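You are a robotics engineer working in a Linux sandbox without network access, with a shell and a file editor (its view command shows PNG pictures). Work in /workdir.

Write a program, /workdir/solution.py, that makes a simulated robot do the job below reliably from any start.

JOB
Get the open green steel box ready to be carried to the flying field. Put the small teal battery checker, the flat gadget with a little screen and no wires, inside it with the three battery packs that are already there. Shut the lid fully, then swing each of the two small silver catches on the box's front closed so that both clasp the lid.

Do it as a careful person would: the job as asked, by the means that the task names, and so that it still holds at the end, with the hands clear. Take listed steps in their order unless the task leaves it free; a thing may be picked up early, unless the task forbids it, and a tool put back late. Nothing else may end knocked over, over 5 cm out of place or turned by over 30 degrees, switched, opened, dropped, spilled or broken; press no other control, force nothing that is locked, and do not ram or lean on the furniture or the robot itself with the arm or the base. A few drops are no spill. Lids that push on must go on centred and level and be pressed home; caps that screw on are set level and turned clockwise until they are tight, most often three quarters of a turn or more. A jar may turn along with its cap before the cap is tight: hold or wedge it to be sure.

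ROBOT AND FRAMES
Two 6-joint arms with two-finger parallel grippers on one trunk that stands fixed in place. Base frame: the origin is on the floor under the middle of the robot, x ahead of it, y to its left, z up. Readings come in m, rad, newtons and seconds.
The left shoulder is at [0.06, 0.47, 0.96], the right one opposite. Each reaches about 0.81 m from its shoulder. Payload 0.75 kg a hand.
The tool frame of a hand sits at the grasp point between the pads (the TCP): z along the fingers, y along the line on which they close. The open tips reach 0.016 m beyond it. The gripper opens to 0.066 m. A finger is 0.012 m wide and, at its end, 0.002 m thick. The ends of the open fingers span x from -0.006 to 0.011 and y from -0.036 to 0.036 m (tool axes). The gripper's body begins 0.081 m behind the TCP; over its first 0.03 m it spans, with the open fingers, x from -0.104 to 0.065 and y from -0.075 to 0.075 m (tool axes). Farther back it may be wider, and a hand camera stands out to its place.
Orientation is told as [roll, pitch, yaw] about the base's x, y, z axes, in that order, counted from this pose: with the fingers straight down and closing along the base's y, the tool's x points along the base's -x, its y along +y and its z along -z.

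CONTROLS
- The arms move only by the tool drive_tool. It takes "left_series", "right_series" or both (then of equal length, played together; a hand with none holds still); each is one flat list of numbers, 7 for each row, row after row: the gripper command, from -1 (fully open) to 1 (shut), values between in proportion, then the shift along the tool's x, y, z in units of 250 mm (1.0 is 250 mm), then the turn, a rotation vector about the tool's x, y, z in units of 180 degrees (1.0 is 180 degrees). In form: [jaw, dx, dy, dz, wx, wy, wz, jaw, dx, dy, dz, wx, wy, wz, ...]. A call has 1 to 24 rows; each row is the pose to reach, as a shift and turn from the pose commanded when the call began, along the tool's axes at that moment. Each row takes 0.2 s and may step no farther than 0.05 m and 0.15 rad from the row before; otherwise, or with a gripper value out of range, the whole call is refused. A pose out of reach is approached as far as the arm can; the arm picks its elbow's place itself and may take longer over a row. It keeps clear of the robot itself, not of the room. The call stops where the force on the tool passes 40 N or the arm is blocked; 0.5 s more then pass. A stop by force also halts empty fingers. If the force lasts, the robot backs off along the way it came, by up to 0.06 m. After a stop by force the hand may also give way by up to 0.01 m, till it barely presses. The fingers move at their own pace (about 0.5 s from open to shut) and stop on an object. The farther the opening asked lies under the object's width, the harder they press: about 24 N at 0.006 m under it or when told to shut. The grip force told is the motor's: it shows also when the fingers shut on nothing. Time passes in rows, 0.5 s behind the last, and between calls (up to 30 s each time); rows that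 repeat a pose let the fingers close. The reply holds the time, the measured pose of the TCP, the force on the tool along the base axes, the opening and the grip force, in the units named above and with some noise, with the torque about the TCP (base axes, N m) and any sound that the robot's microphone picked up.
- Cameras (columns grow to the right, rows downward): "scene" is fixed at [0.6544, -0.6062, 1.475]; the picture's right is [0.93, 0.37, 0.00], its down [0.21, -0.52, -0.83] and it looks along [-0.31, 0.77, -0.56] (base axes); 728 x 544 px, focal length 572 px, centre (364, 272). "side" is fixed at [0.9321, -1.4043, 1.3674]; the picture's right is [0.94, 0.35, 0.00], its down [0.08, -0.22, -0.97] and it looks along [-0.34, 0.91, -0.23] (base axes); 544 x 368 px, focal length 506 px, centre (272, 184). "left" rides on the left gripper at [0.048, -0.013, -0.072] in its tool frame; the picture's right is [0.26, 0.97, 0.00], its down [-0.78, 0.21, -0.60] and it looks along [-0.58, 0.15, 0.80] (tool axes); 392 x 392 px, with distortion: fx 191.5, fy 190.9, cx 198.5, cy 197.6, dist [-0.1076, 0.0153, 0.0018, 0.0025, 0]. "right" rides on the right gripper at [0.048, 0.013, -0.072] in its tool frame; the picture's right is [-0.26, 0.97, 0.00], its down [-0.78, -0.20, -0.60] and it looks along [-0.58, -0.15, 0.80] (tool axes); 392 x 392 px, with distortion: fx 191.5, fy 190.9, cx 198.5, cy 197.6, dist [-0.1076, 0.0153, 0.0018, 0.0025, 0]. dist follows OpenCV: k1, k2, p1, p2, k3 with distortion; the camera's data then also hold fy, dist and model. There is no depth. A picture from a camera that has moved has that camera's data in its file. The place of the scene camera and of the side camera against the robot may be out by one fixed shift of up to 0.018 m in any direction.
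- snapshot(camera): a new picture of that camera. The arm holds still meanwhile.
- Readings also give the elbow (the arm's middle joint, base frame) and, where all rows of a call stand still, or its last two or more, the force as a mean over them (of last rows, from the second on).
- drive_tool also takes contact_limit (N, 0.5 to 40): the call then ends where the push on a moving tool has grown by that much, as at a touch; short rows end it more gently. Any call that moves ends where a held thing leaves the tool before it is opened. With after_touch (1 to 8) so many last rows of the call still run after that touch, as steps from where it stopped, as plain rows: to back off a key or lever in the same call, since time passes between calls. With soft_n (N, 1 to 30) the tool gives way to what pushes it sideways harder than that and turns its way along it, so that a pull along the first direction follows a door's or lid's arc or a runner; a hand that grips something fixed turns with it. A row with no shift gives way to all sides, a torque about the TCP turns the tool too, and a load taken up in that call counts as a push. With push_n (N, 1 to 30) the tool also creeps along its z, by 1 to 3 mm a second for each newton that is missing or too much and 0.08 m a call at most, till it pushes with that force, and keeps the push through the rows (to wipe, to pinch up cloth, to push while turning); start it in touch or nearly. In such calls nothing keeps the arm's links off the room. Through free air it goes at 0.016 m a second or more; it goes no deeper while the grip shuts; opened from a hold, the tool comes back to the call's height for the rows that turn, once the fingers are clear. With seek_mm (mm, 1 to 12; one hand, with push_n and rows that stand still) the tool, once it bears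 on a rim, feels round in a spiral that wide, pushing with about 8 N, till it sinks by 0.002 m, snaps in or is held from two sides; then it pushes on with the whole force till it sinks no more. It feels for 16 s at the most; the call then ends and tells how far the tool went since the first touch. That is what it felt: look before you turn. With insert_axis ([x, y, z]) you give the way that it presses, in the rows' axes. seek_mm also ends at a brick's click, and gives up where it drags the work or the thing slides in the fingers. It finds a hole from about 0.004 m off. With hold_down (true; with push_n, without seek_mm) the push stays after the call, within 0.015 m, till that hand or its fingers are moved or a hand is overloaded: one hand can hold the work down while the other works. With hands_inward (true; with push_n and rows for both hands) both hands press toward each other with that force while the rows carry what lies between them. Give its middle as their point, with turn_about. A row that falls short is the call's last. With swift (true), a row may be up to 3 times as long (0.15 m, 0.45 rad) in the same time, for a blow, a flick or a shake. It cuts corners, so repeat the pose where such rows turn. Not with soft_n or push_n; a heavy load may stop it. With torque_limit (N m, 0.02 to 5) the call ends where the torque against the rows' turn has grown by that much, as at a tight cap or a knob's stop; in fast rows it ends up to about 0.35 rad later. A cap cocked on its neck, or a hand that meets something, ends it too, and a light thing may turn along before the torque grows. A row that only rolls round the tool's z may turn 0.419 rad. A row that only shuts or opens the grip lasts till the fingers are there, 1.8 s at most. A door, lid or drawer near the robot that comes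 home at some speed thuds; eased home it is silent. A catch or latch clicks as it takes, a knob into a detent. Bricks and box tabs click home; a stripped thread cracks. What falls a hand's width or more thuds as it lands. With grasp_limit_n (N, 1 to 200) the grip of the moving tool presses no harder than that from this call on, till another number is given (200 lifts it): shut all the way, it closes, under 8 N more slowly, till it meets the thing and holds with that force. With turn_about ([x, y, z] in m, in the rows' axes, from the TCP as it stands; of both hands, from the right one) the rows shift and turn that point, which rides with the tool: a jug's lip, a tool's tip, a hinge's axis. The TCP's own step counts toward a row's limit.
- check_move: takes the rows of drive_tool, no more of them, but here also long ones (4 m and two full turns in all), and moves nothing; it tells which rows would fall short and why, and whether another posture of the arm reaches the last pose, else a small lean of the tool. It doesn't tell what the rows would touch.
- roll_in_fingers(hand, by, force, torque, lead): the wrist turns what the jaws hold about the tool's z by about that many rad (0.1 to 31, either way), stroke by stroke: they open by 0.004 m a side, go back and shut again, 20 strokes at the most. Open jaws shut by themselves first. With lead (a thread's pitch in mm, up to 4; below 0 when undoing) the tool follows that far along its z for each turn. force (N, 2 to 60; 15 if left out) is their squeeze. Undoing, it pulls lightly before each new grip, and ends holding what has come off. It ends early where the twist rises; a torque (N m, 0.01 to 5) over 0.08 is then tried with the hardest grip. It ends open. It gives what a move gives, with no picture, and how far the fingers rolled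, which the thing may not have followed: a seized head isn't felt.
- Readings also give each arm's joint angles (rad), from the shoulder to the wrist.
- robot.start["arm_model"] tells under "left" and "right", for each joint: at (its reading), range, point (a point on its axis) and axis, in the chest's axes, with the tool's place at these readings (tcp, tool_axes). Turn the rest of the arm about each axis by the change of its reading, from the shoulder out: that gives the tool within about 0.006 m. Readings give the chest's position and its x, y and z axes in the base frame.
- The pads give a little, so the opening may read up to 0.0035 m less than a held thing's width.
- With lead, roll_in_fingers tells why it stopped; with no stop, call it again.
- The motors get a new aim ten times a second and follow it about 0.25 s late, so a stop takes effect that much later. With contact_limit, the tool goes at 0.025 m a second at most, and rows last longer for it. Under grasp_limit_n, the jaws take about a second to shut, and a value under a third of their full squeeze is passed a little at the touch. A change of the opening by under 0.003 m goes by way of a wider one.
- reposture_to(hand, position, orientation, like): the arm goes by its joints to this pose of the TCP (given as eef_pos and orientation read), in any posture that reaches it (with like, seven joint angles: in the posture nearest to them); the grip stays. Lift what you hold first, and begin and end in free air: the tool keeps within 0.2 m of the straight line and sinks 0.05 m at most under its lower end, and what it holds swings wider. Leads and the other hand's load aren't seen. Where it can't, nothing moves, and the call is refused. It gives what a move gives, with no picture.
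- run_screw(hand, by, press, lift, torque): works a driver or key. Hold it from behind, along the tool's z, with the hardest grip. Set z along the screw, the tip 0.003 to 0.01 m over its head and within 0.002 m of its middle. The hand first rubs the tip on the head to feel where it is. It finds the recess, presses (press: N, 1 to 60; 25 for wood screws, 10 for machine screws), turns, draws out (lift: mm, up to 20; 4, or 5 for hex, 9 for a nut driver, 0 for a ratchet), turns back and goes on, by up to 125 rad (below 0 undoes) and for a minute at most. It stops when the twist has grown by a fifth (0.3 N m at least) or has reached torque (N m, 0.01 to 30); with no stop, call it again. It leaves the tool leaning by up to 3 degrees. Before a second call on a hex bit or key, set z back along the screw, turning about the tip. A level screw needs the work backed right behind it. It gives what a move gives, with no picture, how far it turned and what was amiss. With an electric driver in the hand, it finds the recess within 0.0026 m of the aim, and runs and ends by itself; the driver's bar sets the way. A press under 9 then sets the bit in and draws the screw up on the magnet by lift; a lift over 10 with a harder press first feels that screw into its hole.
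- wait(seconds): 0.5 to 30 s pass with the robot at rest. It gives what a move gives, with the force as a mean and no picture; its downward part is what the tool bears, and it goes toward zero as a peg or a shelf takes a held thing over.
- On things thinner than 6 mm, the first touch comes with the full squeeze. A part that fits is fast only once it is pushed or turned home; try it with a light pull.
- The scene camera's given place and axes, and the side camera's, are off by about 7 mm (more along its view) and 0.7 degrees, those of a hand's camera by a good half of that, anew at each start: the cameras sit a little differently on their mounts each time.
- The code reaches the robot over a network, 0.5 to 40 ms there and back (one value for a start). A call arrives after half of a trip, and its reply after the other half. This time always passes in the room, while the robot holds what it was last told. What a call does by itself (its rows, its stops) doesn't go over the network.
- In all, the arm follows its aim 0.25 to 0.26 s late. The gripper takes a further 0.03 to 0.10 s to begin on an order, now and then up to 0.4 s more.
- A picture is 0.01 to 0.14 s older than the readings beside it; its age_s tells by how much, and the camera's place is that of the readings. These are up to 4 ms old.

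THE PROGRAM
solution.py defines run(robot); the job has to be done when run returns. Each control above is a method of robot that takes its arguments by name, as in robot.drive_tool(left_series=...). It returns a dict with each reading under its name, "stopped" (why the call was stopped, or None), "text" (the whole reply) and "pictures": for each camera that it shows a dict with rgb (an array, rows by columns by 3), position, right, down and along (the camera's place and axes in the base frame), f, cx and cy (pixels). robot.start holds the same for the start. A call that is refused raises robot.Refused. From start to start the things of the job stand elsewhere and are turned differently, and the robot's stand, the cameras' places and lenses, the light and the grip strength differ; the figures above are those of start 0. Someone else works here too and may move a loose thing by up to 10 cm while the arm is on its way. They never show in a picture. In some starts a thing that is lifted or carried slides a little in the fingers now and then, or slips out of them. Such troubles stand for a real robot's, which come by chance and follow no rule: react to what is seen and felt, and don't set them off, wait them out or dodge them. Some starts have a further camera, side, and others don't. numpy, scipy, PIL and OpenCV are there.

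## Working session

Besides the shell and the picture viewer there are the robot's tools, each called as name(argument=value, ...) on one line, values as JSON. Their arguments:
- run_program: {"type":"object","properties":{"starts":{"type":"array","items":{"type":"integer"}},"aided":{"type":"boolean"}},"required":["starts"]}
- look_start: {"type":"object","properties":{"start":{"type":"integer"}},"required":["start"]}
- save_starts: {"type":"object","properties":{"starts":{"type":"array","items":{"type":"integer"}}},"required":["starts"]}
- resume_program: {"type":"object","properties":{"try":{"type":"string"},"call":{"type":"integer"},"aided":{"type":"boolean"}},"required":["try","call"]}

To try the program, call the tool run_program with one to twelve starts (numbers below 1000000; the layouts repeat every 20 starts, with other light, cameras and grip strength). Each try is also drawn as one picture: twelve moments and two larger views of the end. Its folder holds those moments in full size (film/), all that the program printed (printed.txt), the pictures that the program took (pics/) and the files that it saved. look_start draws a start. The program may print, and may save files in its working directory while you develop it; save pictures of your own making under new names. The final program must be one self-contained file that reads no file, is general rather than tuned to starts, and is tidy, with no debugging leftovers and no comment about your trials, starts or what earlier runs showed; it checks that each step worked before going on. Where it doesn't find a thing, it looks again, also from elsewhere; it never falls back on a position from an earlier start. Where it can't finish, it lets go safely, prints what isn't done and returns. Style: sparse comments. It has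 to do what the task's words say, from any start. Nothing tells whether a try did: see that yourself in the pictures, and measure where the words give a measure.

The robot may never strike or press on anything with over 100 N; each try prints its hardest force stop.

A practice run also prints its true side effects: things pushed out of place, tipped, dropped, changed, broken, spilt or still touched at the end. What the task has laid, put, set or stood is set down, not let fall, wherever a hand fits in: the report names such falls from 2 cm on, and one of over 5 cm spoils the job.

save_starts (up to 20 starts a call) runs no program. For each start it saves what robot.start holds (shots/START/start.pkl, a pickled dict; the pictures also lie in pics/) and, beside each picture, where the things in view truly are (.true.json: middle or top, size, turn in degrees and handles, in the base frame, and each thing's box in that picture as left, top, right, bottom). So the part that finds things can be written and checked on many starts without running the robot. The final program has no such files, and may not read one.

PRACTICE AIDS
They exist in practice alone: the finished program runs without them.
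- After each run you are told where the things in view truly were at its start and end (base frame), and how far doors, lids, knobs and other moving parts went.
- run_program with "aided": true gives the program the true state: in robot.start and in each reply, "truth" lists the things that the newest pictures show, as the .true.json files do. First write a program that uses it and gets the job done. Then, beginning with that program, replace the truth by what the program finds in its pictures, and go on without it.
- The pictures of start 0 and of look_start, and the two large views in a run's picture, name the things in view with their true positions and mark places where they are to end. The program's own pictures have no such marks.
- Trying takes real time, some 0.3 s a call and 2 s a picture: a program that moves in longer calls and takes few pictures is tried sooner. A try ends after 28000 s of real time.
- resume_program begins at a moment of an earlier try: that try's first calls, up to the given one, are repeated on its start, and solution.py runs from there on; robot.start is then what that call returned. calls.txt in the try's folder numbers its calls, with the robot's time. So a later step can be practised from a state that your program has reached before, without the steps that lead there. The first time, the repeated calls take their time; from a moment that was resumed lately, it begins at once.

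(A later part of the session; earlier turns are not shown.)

```bash
cd /workdir && wc -l src/*.py && cat build.sh && cat dev/hook.py && cat src/a_geom.py src/b_vision.py
```

```text
  148 src/a_geom.py
  210 src/b_vision.py
   82 src/c_things.py
   58 src/c_zhand.py
   54 src/d_est.py
   44 src/d_zroom.py
  244 src/e_arm.py
  181 src/f_plans.py
  341 src/g_job.py
 1362 total
#!/bin/bash
# build.sh [extra files]: sources, then extras
cat src/*.py "$@" > solution.py; python3 -c "import ast;ast.parse(open('solution.py').read())"


import pickle as _pk
np.set_printoptions(precision=1,suppress=True,linewidth=200,floatmode='fixed')
_S=[None];_N=[]
class _Spy:
    def __init__(s,robot): s.r=robot;s.start=robot.start;s.Refused=robot.Refused;s.log=[];s.last=robot.start
    def __getattr__(s,n):
        f=getattr(s.r,n)
        def g(**k):
            r=f(**k);s.log.append((n,k,r));s.last={**s.last,**r}
            extra=[l for l in r['text'].split('\n') if not l.startswith(('clock','left_','right_','chest','taken','left joints','right joints'))]
            if extra or r['stopped']: _say(r['stopped'],extra)
            return r
        return g
def _say(*a):
    open('notes.txt','a').write('[%d] '%len(_S[0].log)+' '.join(map(str,a))+'\n')
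def _truth(spy,name):
    for r in [l[2] for l in spy.log[::-1]]+[spy.start]:
        for t in r.get('truth',[]):
            if t['name']==name: return t
def note(k,*a):
    n=len(_S[0].log)
    if k=='box': _say('box',a[0].hand,'%.2f'%a[1].share,a[1].count);_N.append((n,k,a[1].M,a[0].room.lid,a[0].q.copy(),a[0].belief.x.copy()))
    elif k=='miss': _say('   miss',a[0]*1000,'surprise %.1f'%a[1])
    elif k in('lying','held'):
        v,f=a[:2];C=v.pose@f.M;t=_truth(_S[0],'battery checker');_N.append((n,k,f.M,v.pose,v.hidden>.5,*a[2:]))
        _say(k,'%.2f'%f.share,f.count,C[:3,3]*1000,'yaw %.0f'%np.degrees(heading(C[:3,0])),*(['change',twist(inverse(a[2])@f.M)*1000] if k=='held' else []),t and (t['centre'],t['yaw'],t['tilt']))
    elif k=='at': _say('at',a[0].hand,twist(inverse(a[1])@a[0].tool())*1000,a[0].reply[a[0].hand+'_ft_force'])
    elif k=='gripped': _say(k,a[0].hand,a[0].width,a[0].reply[a[0].hand+'_gripper_force'])
    elif k in('pick','handover','place'): _say(k,a[0] and ('%.1f'%a[0][0],[np.degrees(twist(pose(R=np.diag([-1.,1,-1]))@x)[:3]) if np.shape(x)==(4,4) else np.round(x,2) for x in a[0][2][2:] if not isinstance(x,list)]))
    else: _say(k,*[getattr(x,'hand',x) for x in a])
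_run=run
def run(robot):
    spy=_S[0]=_Spy(robot);open('notes.txt','w')
    try: _run(spy)
    finally: _pk.dump((spy.start,spy.log),open('log.pkl','wb'));_pk.dump(_N,open('notes.pkl','wb'))
"""Put the battery checker into the steel box, shut the lid and close both catches."""
import itertools

import cv2
import numpy as np
from scipy.spatial.distance import cdist

X, Y, Z = np.eye(3)
HANDS = ("left", "right")
BENCH = 0.75  # usual bench height, the first guess for the searches


class Trouble(Exception):
    """A step that cannot be finished."""


# ---------------------------------------------------------------- geometry

def unit(v):
    return np.asarray(v, float) / np.linalg.norm(v)


def turn(w):
    return cv2.Rodrigues(np.asarray(w, float))[0]


def turn_vector(R):
    w = np.array([R[2, 1] - R[1, 2], R[0, 2] - R[2, 0], R[1, 0] - R[0, 1]]) / 2
    s, c = np.linalg.norm(w), (np.trace(R) - 1) / 2
    if s < 1e-6:
        return w if c > 0 else cv2.Rodrigues(R)[0].ravel()
    return w * np.arctan2(s, c) / s


def pose(p=(0, 0, 0), R=np.eye(3)):
    T = np.eye(4)
    T[:3, :3], T[:3, 3] = R, p
    return T


def inverse(T):
    return pose(-T[:3, :3].T @ T[:3, 3], T[:3, :3].T)


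def carry(T, points):
    return np.asarray(points, float) @ T[:3, :3].T + T[:3, 3]


def shifted(T, d):
    return pose(T[:3, 3] + d, T[:3, :3])


def twist_pose(x):
    return pose(x[3:], turn(x[:3]))


def twist(T):
    return np.r_[turn_vector(T[:3, :3]), T[:3, 3]]


def axes(z, x):
    z = unit(z)
    x = unit(np.asarray(x, float) - z * np.dot(x, z))
    return np.column_stack([x, np.cross(z, x), z])


def flat_pose(x, y, z, yaw):
    return pose((x, y, z), turn(Z * yaw))


def heading(v):
    return np.arctan2(v[1], v[0])


def wrap(a):
    return (a + np.pi) % (2 * np.pi) - np.pi


def line(A, B, step=0.03, angle=0.1):
    """Poses from A (left out) to B, evenly spaced."""
    d = twist(inverse(A) @ B)
    n = int(np.ceil(max(np.linalg.norm(d[3:]) / step, np.linalg.norm(d[:3]) / angle, 1)))
    return [A @ twist_pose(d * (k + 1) / n) for k in range(n)]


def jacobian(f, n, h=1e-5):
    f0 = f(np.zeros(n))
    return np.stack([(f(e * h) - f0) / h for e in np.eye(n)], -1)


# -------------------------------------------------------------- kinematics

UPPER, FORE, HAND, CROOK = 0.3059, 0.3, 0.1997, 0.196
LOW = np.array([-2.9, -1.7, 0.42, -2.8, -1.7, -2.9])
HIGH = np.array([2.9, 1.2, 2.9, 2.8, 2.1, 2.9])


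class Chain:
    """One arm: waist, shoulder, elbow and a roll-pitch-roll wrist."""

    def __init__(self, start, hand):
        model = start["arm_model"][hand]
        self.hand = hand
        self.shoulder = np.add(start["chest position"], model["point"][1])
        s = np.sign(model["axis"][0][2])
        self.signs = np.array([s, 1, 1, s, 1, s])

    def joints(self, reply):
        return np.delete(reply[self.hand + "_joint angles"], 2) * self.signs

    def reading(self, reply):
        roll, pitch, yaw = reply[self.hand + "_orientation"]
        R = turn(Z * yaw) @ turn(Y * pitch) @ turn(X * roll) @ np.diag([-1.0, 1, -1])
        return pose(reply[self.hand + "_eef_pos"], R)

    def elbow(self, q):
        lean = q[1] + CROOK
        return self.shoulder + turn(Z * q[0]) @ [np.sin(lean), 0, np.cos(lean)] * UPPER

    def forward(self, q):
        F = turn(Z * q[0]) @ turn(Y * (q[1] + q[2]))
        R = F @ turn(Z * q[3]) @ turn(Y * q[4]) @ turn(Z * q[5])
        return pose(self.elbow(q) + F[:, 2] * FORE + R[:, 2] * HAND, R)

    def solve(self, T, near=None):
        """Joint angles for a tool pose, or None beyond reach."""
        w = T[:3, 3] - T[:3, 2] * HAND - self.shoulder
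        d = np.linalg.norm(w)
        if not 0.1 < d < UPPER + FORE:
            return None
        waist = heading(w)
        lift = np.arccos(w[2] / d) - np.arccos((UPPER**2 + d * d - FORE**2) / (2 * UPPER * d)) - CROOK
        bend = np.pi + CROOK - np.arccos((UPPER**2 + FORE**2 - d * d) / (2 * UPPER * FORE))
        M = (turn(Z * waist) @ turn(Y * (lift + bend))).T @ T[:3, :3]
        both = [np.array([waist, lift, bend, np.arctan2(s * M[1, 2], s * M[0, 2]),
                          s * np.arccos(np.clip(M[2, 2], -1, 1)), np.arctan2(s * M[2, 1], -s * M[2, 0])])
                for s in (1, -1)]
        return both[0] if near is None else min(both, key=lambda q: np.abs(wrap(q - near)).sum())

    @staticmethod
    def load(q):
        """Gravity's moment on shoulder and elbow, about 1 at full stretch."""
        out = q[1] + q[2]
        hand = HAND * (np.sin(out) * np.cos(q[4]) + np.cos(out) * np.cos(q[3]) * np.sin(q[4]))
        outer = 1.5 * FORE * np.sin(out) + 0.5 * hand
        return np.array([0, 2.2 * UPPER * np.sin(q[1] + CROOK) + outer, outer, 0, 0, 0])


# ------------------------------------------------------------------ vision

class View:
    """A picture with its camera."""

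    def __init__(self, picture):
        self.rgb = np.asarray(picture["rgb"], np.float32)[:, :, :3]
        self.size = np.array(self.rgb.shape[1::-1])
        u, _, vt = np.linalg.svd(np.column_stack([picture["right"], picture["down"], picture["along"]]))
        self.pose = pose(picture["position"], u @ vt)
        self.f = np.array([picture["f"], picture.get("fy", picture["f"])])
        self.centre = np.array([picture["cx"], picture["cy"]]) - 0.5
        self.dist = np.asarray(picture.get("dist", np.zeros(5)), float)
        self.hidden = np.zeros(self.rgb.shape[:2], np.float32)
        smooth = cv2.GaussianBlur(self.rgb, (0, 0), 0.8)
        self.tone = np.sqrt(smooth + 4)
        r, g, b = np.log(smooth + 6).transpose(2, 0, 1)
        self.green = np.clip((np.minimum(g - r, g - b) + 0.06) / 0.18, 0, 1)
        self.teal = np.clip((np.minimum(g, b) - r - 0.08) / 0.3, 0, 1)
        self.surely_teal = (self.teal > 0.45) & (b - g < 0.42 * (g - r)) & (g - b < 0.06 * (g - r)) & (g > 3.5)

    def project(self, P):
        depth = np.maximum(P[..., 2], 1e-3)
        x, y = P[..., 0] / depth, P[..., 1] / depth
        k1, k2, p1, p2, k3 = self.dist
        r2 = np.minimum(x * x + y * y, 4)
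        gain = 1 + r2 * (k1 + r2 * (k2 + r2 * k3))
        u = x * gain + 2 * p1 * x * y + p2 * (r2 + 2 * x * x)
        v = y * gain + 2 * p2 * x * y + p1 * (r2 + 2 * y * y)
        return np.stack([u, v], -1) * self.f + self.centre

    def on_plane(self, uv, height):
        """Where the rays of pixels meet a level plane."""
        K = np.array([[self.f[0], 0, self.centre[0]], [0, self.f[1], self.centre[1]], [0, 0, 1]])
        xy = cv2.undistortPoints(np.asarray(uv, float).reshape(-1, 1, 2), K, self.dist).reshape(-1, 2)
        rays = np.column_stack([xy, np.ones(len(xy))]) @ self.pose[:3, :3].T
        eye = self.pose[:3, 3]
        return eye + rays * ((height - eye[2]) / np.minimum(rays[:, 2], -1e-3))[:, None]

    def shows(self, uv, margin=3):
        inside = ((uv > margin) & (uv < self.size - 1 - margin)).all(-1)
        return inside & (sample(self.hidden, uv) < 0.1)

    def off_bench(self, point):
        """Whether something else than the bench's warm brown shows at a point."""
        uv = self.project(carry(inverse(self.pose), [point]))
        red, green, blue = sample(self.tone, uv)[0]
        return bool(self.shows(uv)[0]) and (red < 1.04 * blue or red < 0.99 * green)


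def sample(image, uv):
    flat = uv.reshape(-1, 2).astype(np.float32)
    grid = np.vstack([flat, np.zeros((1024 - len(flat) % 1024, 2), np.float32)]).reshape(-1, 1024, 2)
    out = cv2.remap(image, grid, None, cv2.INTER_LINEAR, borderMode=cv2.BORDER_REPLICATE)
    return out.reshape(-1, *image.shape[2:])[:len(flat)].reshape(uv.shape[:-1] + image.shape[2:])


def panel(low, high, T=np.eye(4)):
    """A rectangle between two corners that share one coordinate: a corner and two sides."""
    sides = np.diag(np.subtract(high, low))
    return np.vstack([carry(T, low), sides[sides.any(1)] @ T[:3, :3].T])


def faces(low, high, T=np.eye(4)):
    """A block's four walls, its bottom and its top."""
    (x0, y0, z0), (x1, y1, z1) = low, high
    return [panel(a, b, T) for a, b in ((low, (x1, y0, z1)), ((x0, y1, z0), high), (low, (x0, y1, z1)),
                                        ((x1, y0, z0), high), (low, (x1, y1, z0)), ((x0, y0, z1), high))]


class Shape:
    """Rectangles, each in the thing's own colour (paint 1) or not (paint 0), padded by a rounding."""

    def __init__(self, colour, painted, bare, rounding=0.0):
        self.colour, self.rounding = colour, rounding
        self.panels = np.array(painted + bare)
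        self.paint = np.r_[np.ones(len(painted)), np.zeros(len(bare) + 1)]

    def cast(self, eye, points):
        corner, rays = self.panels[:, 0], points - eye
        normal = np.cross(self.panels[:, 1], self.panels[:, 2])
        t = ((corner - eye) * normal).sum(1) / (rays @ normal.T + 1e-15)
        hit = t > 0
        for side in (self.panels[:, 1], self.panels[:, 2]):
            side = side / (side**2).sum(1)[:, None]
            along = ((eye - corner) * side).sum(1) + t * (rays @ side.T)
            hit &= (along >= 0) & (along <= 1)
        t = np.where(hit, t, np.inf)
        return np.where(hit.any(1), t.argmin(1), -1), t.min(1)

    def edges(self, view, M):
        """Visible edge points, their pixels and normals, and how the paint changes across them."""
        eye = inverse(M)[:3, 3]
        sides = {tuple(np.round(2 * p + d, 4)): (p, d) for a, u, w in self.panels
                 for p, d in ((a, u), (a, w), (a + u, w), (a + w, u))}
        P, D = [], []
        for p, d in sides.values():
            n = int(np.clip(np.linalg.norm(d) * view.f[0] / np.linalg.norm(p + d / 2 - eye) / 3, 2, 70))
            P.append(p + d * ((np.arange(n) + 0.5) / n)[:, None])
            D.append(np.tile(unit(d), (n, 1)))
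        P, D = np.vstack(P), np.vstack(D)
        far = np.linalg.norm(P - eye, axis=1)
        across = np.cross(P - eye, D)
        broadside = np.linalg.norm(across, axis=1) / far
        across *= (1.5 / view.f[0] / (broadside + 1e-9))[:, None]
        before, after = self.cast(eye, P - across)[0], self.cast(eye, P + across)[0]
        keep = ((1 - self.cast(eye, P)[1]) * far < 0.002) & (before != after) & (broadside > 0.15)
        change = self.paint[after] - self.paint[before]
        keep &= (carry(M, P)[:, 2] > 0.02) & ((change != 0) | (self.rounding == 0))
        P, D, across, change = P[keep], D[keep], across[keep], change[keep]
        P = P - across * (change * self.rounding / np.linalg.norm(across, axis=1))[:, None]
        uv = view.project(carry(M, P))
        normal = (view.project(carry(M, P + D * 1e-3)) - uv)[:, ::-1] * [-1, 1]
        normal /= np.linalg.norm(normal, axis=1)[:, None] + 1e-12
        normal *= np.sign(((view.project(carry(M, P + across)) - uv) * normal).sum(1))[:, None]
        return P, uv, normal, change


def peak_offsets(response, offsets, reach):
    """For each row the offset and height of its peak, nearer ones preferred."""
    best = (response * np.exp(-0.5 * (offsets / reach)**2)).argmax(1)
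    rows, k = np.arange(len(best)), np.clip(best, 1, len(offsets) - 2)
    a, b, c = response[rows, k - 1], response[rows, k], response[rows, k + 1]
    fine = np.clip(0.5 * (a - c) / np.minimum(a - 2 * b + c, -1e-6), -1, 1)
    return offsets[k] + fine * (offsets[1] - offsets[0]), b * (best == k)


def best_aim(view, shape, M, span):
    """The turn of the camera, within span, that lays the shape's outline best on its colour."""
    P, uv, normal, change = shape.edges(view, M)
    keep = (change != 0) & (np.abs(uv - view.size / 2) < view.size / 2 + 30).all(1)
    colour = cv2.GaussianBlur(getattr(view, shape.colour), (0, 0), 2)
    pan = np.linspace(-span, span, 2 * int(span * view.f[0] / 3.5) + 3)
    turns = np.array([turn(w) for w in itertools.product(pan, pan, np.linspace(-0.7, 0.7, 5) * span)])
    uv = view.project(carry(M, P[keep]) @ turns.transpose(0, 2, 1))
    step = sample(colour, uv + 4 * normal[keep]) - sample(colour, uv - 4 * normal[keep])
    return pose(R=turns[(step * change[keep] * view.shows(uv)).sum(1).argmax()]) @ M


class Fit:
    """A shape laid on a picture's edges: its pose M in the camera, covariance and share of edges found."""

    def __init__(self, view, shape, M, prior, span=0.0, reaches=(10, 8, 6, 5, 4, 3, 3, 2.5, 2.5)):
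        expected, weight = M, np.linalg.inv(prior)
        self.M, self.cov, self.share, self.count = M, prior, 0.0, 0
        if span:
            M = best_aim(view, shape, M, span)
        for reach in reaches:
            P, uv, normal, change = shape.edges(view, M)
            keep = view.shows(uv, 4) & ((change != 0) | (reach < 4))
            if keep.sum() < 12:
                return
            P, uv, normal, change = P[keep], uv[keep], normal[keep], change[keep]
            offsets = np.arange(-reach - 2, reach + 2.01, 0.5)
            probes = uv[:, None] + normal[:, None] * offsets[None, :, None]
            colour, tone = sample(getattr(view, shape.colour), probes), sample(view.tone, probes)
            step = np.maximum((colour[:, 8:] - colour[:, :-8]) * change[:, None], 0)
            slope = np.linalg.norm(tone[:, 5:-3] - tone[:, 3:-5], axis=2)
            if reach >= 4:
                response = step * np.sqrt(np.minimum(slope, 1.5)) / 0.2
            else:
                response = slope * np.where(change[:, None] != 0, np.minimum(step * 3, 1), 0.6) / 0.12
            found, height = peak_offsets(response * view.shows(probes[:, 4:-4], 0), offsets[4:-4], reach)
            trust = np.clip(height - 0.5, 0, 1) * np.where(change != 0, 1, 0.4)
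            target = uv + normal * found[:, None]

            def miss(x):
                return ((view.project(carry(M @ twist_pose(x), P)) - target) * normal).sum(1)

            for _ in range(3):
                r, J = miss(np.zeros(6)), jacobian(miss, 6)
                w = trust / (1 + (3 * r / reach)**2)**2 / (reach / 2)**2
                H = J.T @ (J * w[:, None]) + weight
                M = M @ twist_pose(-np.linalg.solve(H, J.T @ (w * r) + weight @ twist(inverse(expected) @ M)))
        self.pixels, self.good = uv, (np.abs(r) < 1.5) & (trust > 0.2)
        self.M, self.cov = M, np.linalg.inv(H)
        self.count = int((self.good & (change != 0)).sum())
        self.share = self.count / max((change != 0).sum(), 1)


def climb(score, guess, steps):
    """The best score near a guess, and where it is."""
    guess = np.array(guess, float)
    best = score(guess)
    for size in (1, 0.5, 0.25, 0.125):
        for _ in range(12):
            near = [guess + s * size * e for e in np.diag(steps) for s in (1, -1)]
            scores = [score(n) for n in near]
            if max(scores) <= best:
                break
            best, guess = max(scores), near[int(np.argmax(scores))]
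    return best, guess


def patches(mask, least):
    """Convex outlines of a mask's patches, largest first."""
    outlines = cv2.findContours(mask.astype(np.uint8), cv2.RETR_EXTERNAL, cv2.CHAIN_APPROX_SIMPLE)[0]
    outlines = sorted((c for c in outlines if cv2.contourArea(c) >= least), key=cv2.contourArea, reverse=True)
    return [cv2.convexHull(c)[:, 0].astype(np.float32) for c in outlines]


def middle(outline):
    m = cv2.moments(outline)
    return m["m10"] / m["m00"], m["m01"] / m["m00"]


def corners(low, high):
    return np.array(list(itertools.product(*zip(low, high))))
```

```bash
cd /workdir && cat src/c_things.py src/c_zhand.py src/d_est.py src/d_zroom.py
```

```text
# ------------------------------------------------------------------ things
# Box frame: origin under its middle, x to the right along its front, y toward the hinge.
# Checker frame: origin in the middle of its body, x along its length, z through its screen.

BOX = np.array([0.15, 0.0903, 0.109])
HINGE = np.array([0, 0.092, 0.111])
LID_OPEN = np.radians(105)
TAB = np.array([0, -0.112, 0.112])
CATCH = np.array([0.09, -0.097, 0.076])
CATCH_OPEN = np.radians(60)
CHECKER = np.array([0.033, 0.022, 0.0075])


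def lid_pose(angle):
    return pose(HINGE, turn(-X * angle)) @ pose(-HINGE)


def catch_pose(side, angle):
    """A catch's frame: origin on its pivot, z along its hook. Side is -1 for the left one, else 1."""
    return pose(CATCH * [side, 1, 1], turn(Y * side * angle))


def box_shape(lid):
    x, y, z = BOX
    L = lid_pose(lid)
    painted = faces((-x, -y, 0), BOX)[:4] + faces((-0.151, -0.0912, 0.1103), (0.151, 0.0889, 0.116), L) + [
        panel((-x, -y, 0.003), (x, y, 0.003)), panel((-0.0353, -0.1113, 0.1135), (0.0353, -0.0912, 0.1135), L)]
    label = panel((-0.049, -y - 3e-4, 0.0384), (0.049, -y - 3e-4, 0.0745))
    return Shape("green", painted, [label])


def checker_shape(rounding=0.003):
    return Shape("teal", faces(rounding - CHECKER, CHECKER - rounding), [], rounding)


def spot_box(view, lid):
    """Flat poses at which the box covers most green and least else in a view, best first."""
    mask = cv2.morphologyEx(np.uint8(view.green * (1 - view.hidden) > 0.7), cv2.MORPH_OPEN, np.ones((5, 5)))
    found = patches(cv2.morphologyEx(mask, cv2.MORPH_CLOSE, np.ones((11, 11))), 600)
    if not found:
        return []
    gain = cv2.resize((view.green - 0.35) * (1 - view.hidden), None, fx=0.25, fy=0.25, interpolation=cv2.INTER_AREA)
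    parts = corners(BOX * [-1, -1, 0], BOX), carry(lid_pose(lid), corners(BOX * [-1, -1, 1], BOX))
    to_camera = inverse(view.pose)

    def score(g):
        cover = np.zeros(gain.shape, np.uint8)
        M = to_camera @ flat_pose(g[0], g[1], BENCH, g[2])
        for part in parts:
            uv = np.clip((view.project(carry(M, part)) + 0.5) / 4 - 0.5, -2000, 2000)
            cv2.fillConvexPoly(cover, cv2.convexHull((uv * 16).astype(np.int32)), 1, shift=4)
        return float(gain[cover > 0].sum())

    x, y, _ = view.on_plane(middle(found[0]), BENCH + 0.1)[0]
    near = np.linspace(-0.15, 0.15, 7)
    guesses = sorted(itertools.product(x + near, y + near, np.arange(18) * np.pi / 9), key=score)[-4:]
    results = sorted((climb(score, g, (0.025, 0.025, 0.17)) for g in guesses), key=lambda item: -item[0])
    return [flat_pose(g[0], g[1], BENCH, g[2]) for _, g in results]


def spot_checkers(view, ground):
    """Teal patches as (how well the checker's outline matches, from 0 to 1; its flat pose), best first."""
    mask = cv2.morphologyEx(np.uint8(view.surely_teal & (view.hidden < 0.5)), cv2.MORPH_CLOSE, np.ones((5, 5)))
    to_camera, body, height = inverse(view.pose), corners(0.001 - CHECKER, CHECKER - 0.001), ground + CHECKER[2]
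    results = []
    for outline in patches(mask, 30)[:12]:
        x, y, _ = view.on_plane(middle(outline), height)[0]
        if np.hypot(x, y) > 1.3:
            continue

        def overlap(g):
            uv = view.project(carry(to_camera @ flat_pose(g[0], g[1], height, g[2]), body))
            model = cv2.convexHull(uv.astype(np.float32))
            both = cv2.intersectConvexConvex(outline, model)[0]
            return both / (cv2.contourArea(outline) + cv2.contourArea(model) - both)

        guess = max(((x, y, yaw) for yaw in np.arange(8) * np.pi / 8), key=overlap)
        match, g = climb(overlap, guess, (0.004, 0.004, 0.2))
        results.append((match, flat_pose(g[0], g[1], height, g[2])))
    return sorted(results, key=lambda item: -item[0])


# ---------------------------------------------------------------- the hand

FULL_OPEN = 0.066
# Cross-sections of a finger in the tool frame: z, x from and to, y from and to (outward from its pad).
FINGER = np.array([[0.0165, -0.002, 0.0082, 0, 0.0004], [-0.033, -0.021, 0.0165, 0.0056, 0.0278],
                   [-0.042, -0.0245, 0.024, 0.007, 0.028], [-0.051, -0.028, 0.025, 0.0076, 0.028],
                   [-0.08, -0.022, 0.02, 0.0076, 0.03]])
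FINGERTIP = np.array([0.003, 0, 0.0165])


def fingers(width, count=13, back=-0.08):
    """Corners of cross-sections from the tip back, by finger, section and corner."""
    z = np.linspace(FINGER[0, 0], back, count)
    x0, x1, y0, y1 = (np.interp(-z, -FINGER[:, 0], column) for column in FINGER.T[1:])
    one = np.array([[x, y + width / 2, z] for x in (x0, x1) for y in (y0, y1)]).transpose(2, 0, 1)
    return np.array([one, one * [1, -1, 1]])


def finger_mask(view, M, width):
    """The pixels that a hand at M in the camera's frame covers."""
    mask = np.zeros(view.hidden.shape, np.uint8)
    for finger in view.project(carry(M, fingers(width))):
        for k in range(len(finger) - 1):
            cv2.fillConvexPoly(mask, cv2.convexHull(finger[k:k + 2].reshape(-1, 2).astype(np.int32)), 1)
    return cv2.dilate(mask, np.ones((5, 5))).astype(np.float32)


def finger_shift(views, M, width):
    """How far the fingers' outline in a hand's pictures lies from where M puts it, in the tool frame."""
    sections = fingers(width, 25, -0.02)
    ends = np.linspace(sections[:, 0, 0], sections[:, 0, 3], 6, axis=1)
    edges = [*sections[:, :, 0], *sections[:, :, 3], *ends]
    points = np.vstack(edges)
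    along = np.vstack([np.gradient(views[0].project(carry(M, edge)), axis=0) for edge in edges])
    across = 0.8 * along[:, ::-1] * [-1, 1] / np.linalg.norm(along, axis=1)[:, None]
    shift = np.zeros(3)
    for reach, count in ((0.012, 25), (0.0015, 13)):
        trials = shift + np.array(list(itertools.product(np.linspace(-reach, reach, count), repeat=3)))
        uv = views[0].project(carry(M, points + trials[:, None]))
        contrast = sum(np.linalg.norm(sample(v.tone, uv + across) - sample(v.tone, uv - across), axis=-1)**0.5
                       for v in views)
        shift = trials[contrast.sum(1).argmax()]
    return shift


def rim(low, high, T=np.eye(4)):
    """Points along the edges of a block."""
    ticks = [np.linspace(a, b, int((b - a) / 0.014) + 2) for a, b in zip(low, high)]
    points = np.array(list(itertools.product(*ticks)))
    return carry(T, points[(np.isclose(points, low) | np.isclose(points, high)).sum(1) >= 2])


GRIPPER = np.vstack([rim((-0.032, -0.075, -0.115), (0.022, 0.075, -0.078)),
                     rim((-0.036, -0.025, -0.2), (0.028, 0.025, -0.125)),
                     rim((0.046, -0.021, -0.092), (0.065, 0.021, -0.073)),
                     rim((-0.023, -0.022, -0.016), (0.023, 0.022, 0.016), pose((-0.081, 0, -0.116), turn(Y * 0.43)))])


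# ------------------------------------------------------------- calibration

class Belief:
    """A Kalman filter over each arm's joint offsets, droop and camera mount, and the box's pose."""

    ARM_SPREAD = np.array([25, 15, 20, 45, 25, 25, 8, 8, 6, 6, 6, 3, 3, 3]) * 1e-3
    BOX_AT = slice(28, 32)

    def __init__(self):
        self.x = np.zeros(32)
        self.P = np.diag(np.r_[self.ARM_SPREAD, self.ARM_SPREAD, 0.03, 0.03, 0.008, 0.03]**2)

    def part(self, hand, x):
        return (self.x if x is None else x)[14 * HANDS.index(hand):][:14]

    def offsets(self, hand, q, x=None):
        part = self.part(hand, x)
        return part[:6] + Chain.load(q) * np.r_[0, part[6:8], 0, 0, 0]

    def mount(self, hand, x=None):
        return twist_pose(self.part(hand, x)[8:])

    def box(self, x=None):
        return flat_pose(*(self.x if x is None else x)[self.BOX_AT])

    def put_box(self, T):
        self.x[self.BOX_AT] = *T[:3, 3], heading(T[:3, 0])

    def loosen_box(self, shift, angle):
        self.P[self.BOX_AT, self.BOX_AT] += np.diag([shift, shift, 0, angle])**2

    def loosen_arm(self, hand, angle):
        joints = self.part(hand, np.arange(len(self.x)))[:6]
        self.P[joints, joints] += angle**2

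    def spread(self, miss):
        H = jacobian(lambda d: miss(self.x + d), len(self.x))
        return H, H @ self.P @ H.T

    def surprise(self, miss, noise):
        r = miss(self.x)
        return float(np.sqrt(r @ np.linalg.solve(self.spread(miss)[1] + noise, r)))

    def update(self, miss, noise):
        """Learn from a measurement; miss(x) is how far the state x is from explaining it."""
        before = self.x.copy()
        for _ in range(2):
            H, S = self.spread(miss)
            gain = self.P @ H.T @ np.linalg.inv(S + noise)
            self.x = before - gain @ (miss(self.x) + H @ (before - self.x))
        self.P -= gain @ H @ self.P
        self.P = (self.P + self.P.T) / 2


# --------------------------------------------------------------- obstacles

def block(low, high, T=np.eye(4)):
    return T @ pose(np.add(low, high) / 2), np.subtract(high, low) / 2


def distance(blocks, points):
    """Each point's distance to the nearest block, below zero inside one."""
    frames, halves = (np.array(part) for part in zip(*blocks))
    d = np.abs((points - frames[:, None, :3, 3]) @ frames[:, :3, :3]) - halves[:, None]
    return (np.linalg.norm(np.maximum(d, 0), axis=2) + np.minimum(d.max(2), 0)).min(0)


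class Room:
    """What the arms have to keep clear of."""

    def __init__(self, belief):
        self.belief, self.lid, self.arms = belief, LID_OPEN, []

    def blocks(self, lid=None):
        B, (x, y, z) = self.belief.box(), BOX + 0.001
        L = B @ lid_pose(self.lid if lid is None else lid)
        stand = pose(np.mean([arm.shoulder for arm in self.arms], axis=0))
        return [block((-2, -2, -1), (2, 2, 0), B), block((-2, 0.3, 0), (2, 2, 0.16), B),
                block((-x, -y - 0.008, 0), (x, 0.003 - y, z), B), block((-x, y - 0.003, 0), (x, y, z), B),
                block((-x, -y, 0), (0.003 - x, y, z), B), block((x - 0.003, -y, 0), (x, y, z), B),
                block((-0.125, -0.04, 0), (-0.025, y, 0.038), B), block((-0.025, -0.03, 0), (0.05, 0.08, 0.015), B),
                block((-0.1, -0.12, 0.045), (-0.055, -y, 0.085), B), block((0.055, -0.12, 0.045), (0.1, -y, 0.085), B),
                block((-x, -0.094, 0.108), (x, y, 0.116), L), block((-0.036, TAB[1], 0.11), (0.036, -y, 0.116), L),
                block((-0.093, -0.104, 0.11), (0.093, -y, 0.116), L),
                block((-0.3, -0.61, -0.3), (0.13, 0.61, -0.125), stand),
                block((-0.26, -0.04, -0.2), (-0.16, 0.04, 0.8), stand)]

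    def clearance(self, arm, q, touching=False, lid=None, other=None):
        """The least gap round an arm at q. When touching, its fingertips and their load don't count."""
        points, radii = arm.body(q, touching)
        gap = (distance(self.blocks(lid) + [block((-0.06, -0.06, -0.2), (0.06, 0.06, 0.03), pose(arm.shoulder))],
                        points) - radii).min()
        far, far_radii = other or arm.other.body()
        if np.linalg.norm(far[far_radii > 0, None] - points[radii > 0], axis=2).min() < 0.5:
            gap = min(gap, (cdist(points, far) - radii[:, None] - far_radii).min())
        return gap
```

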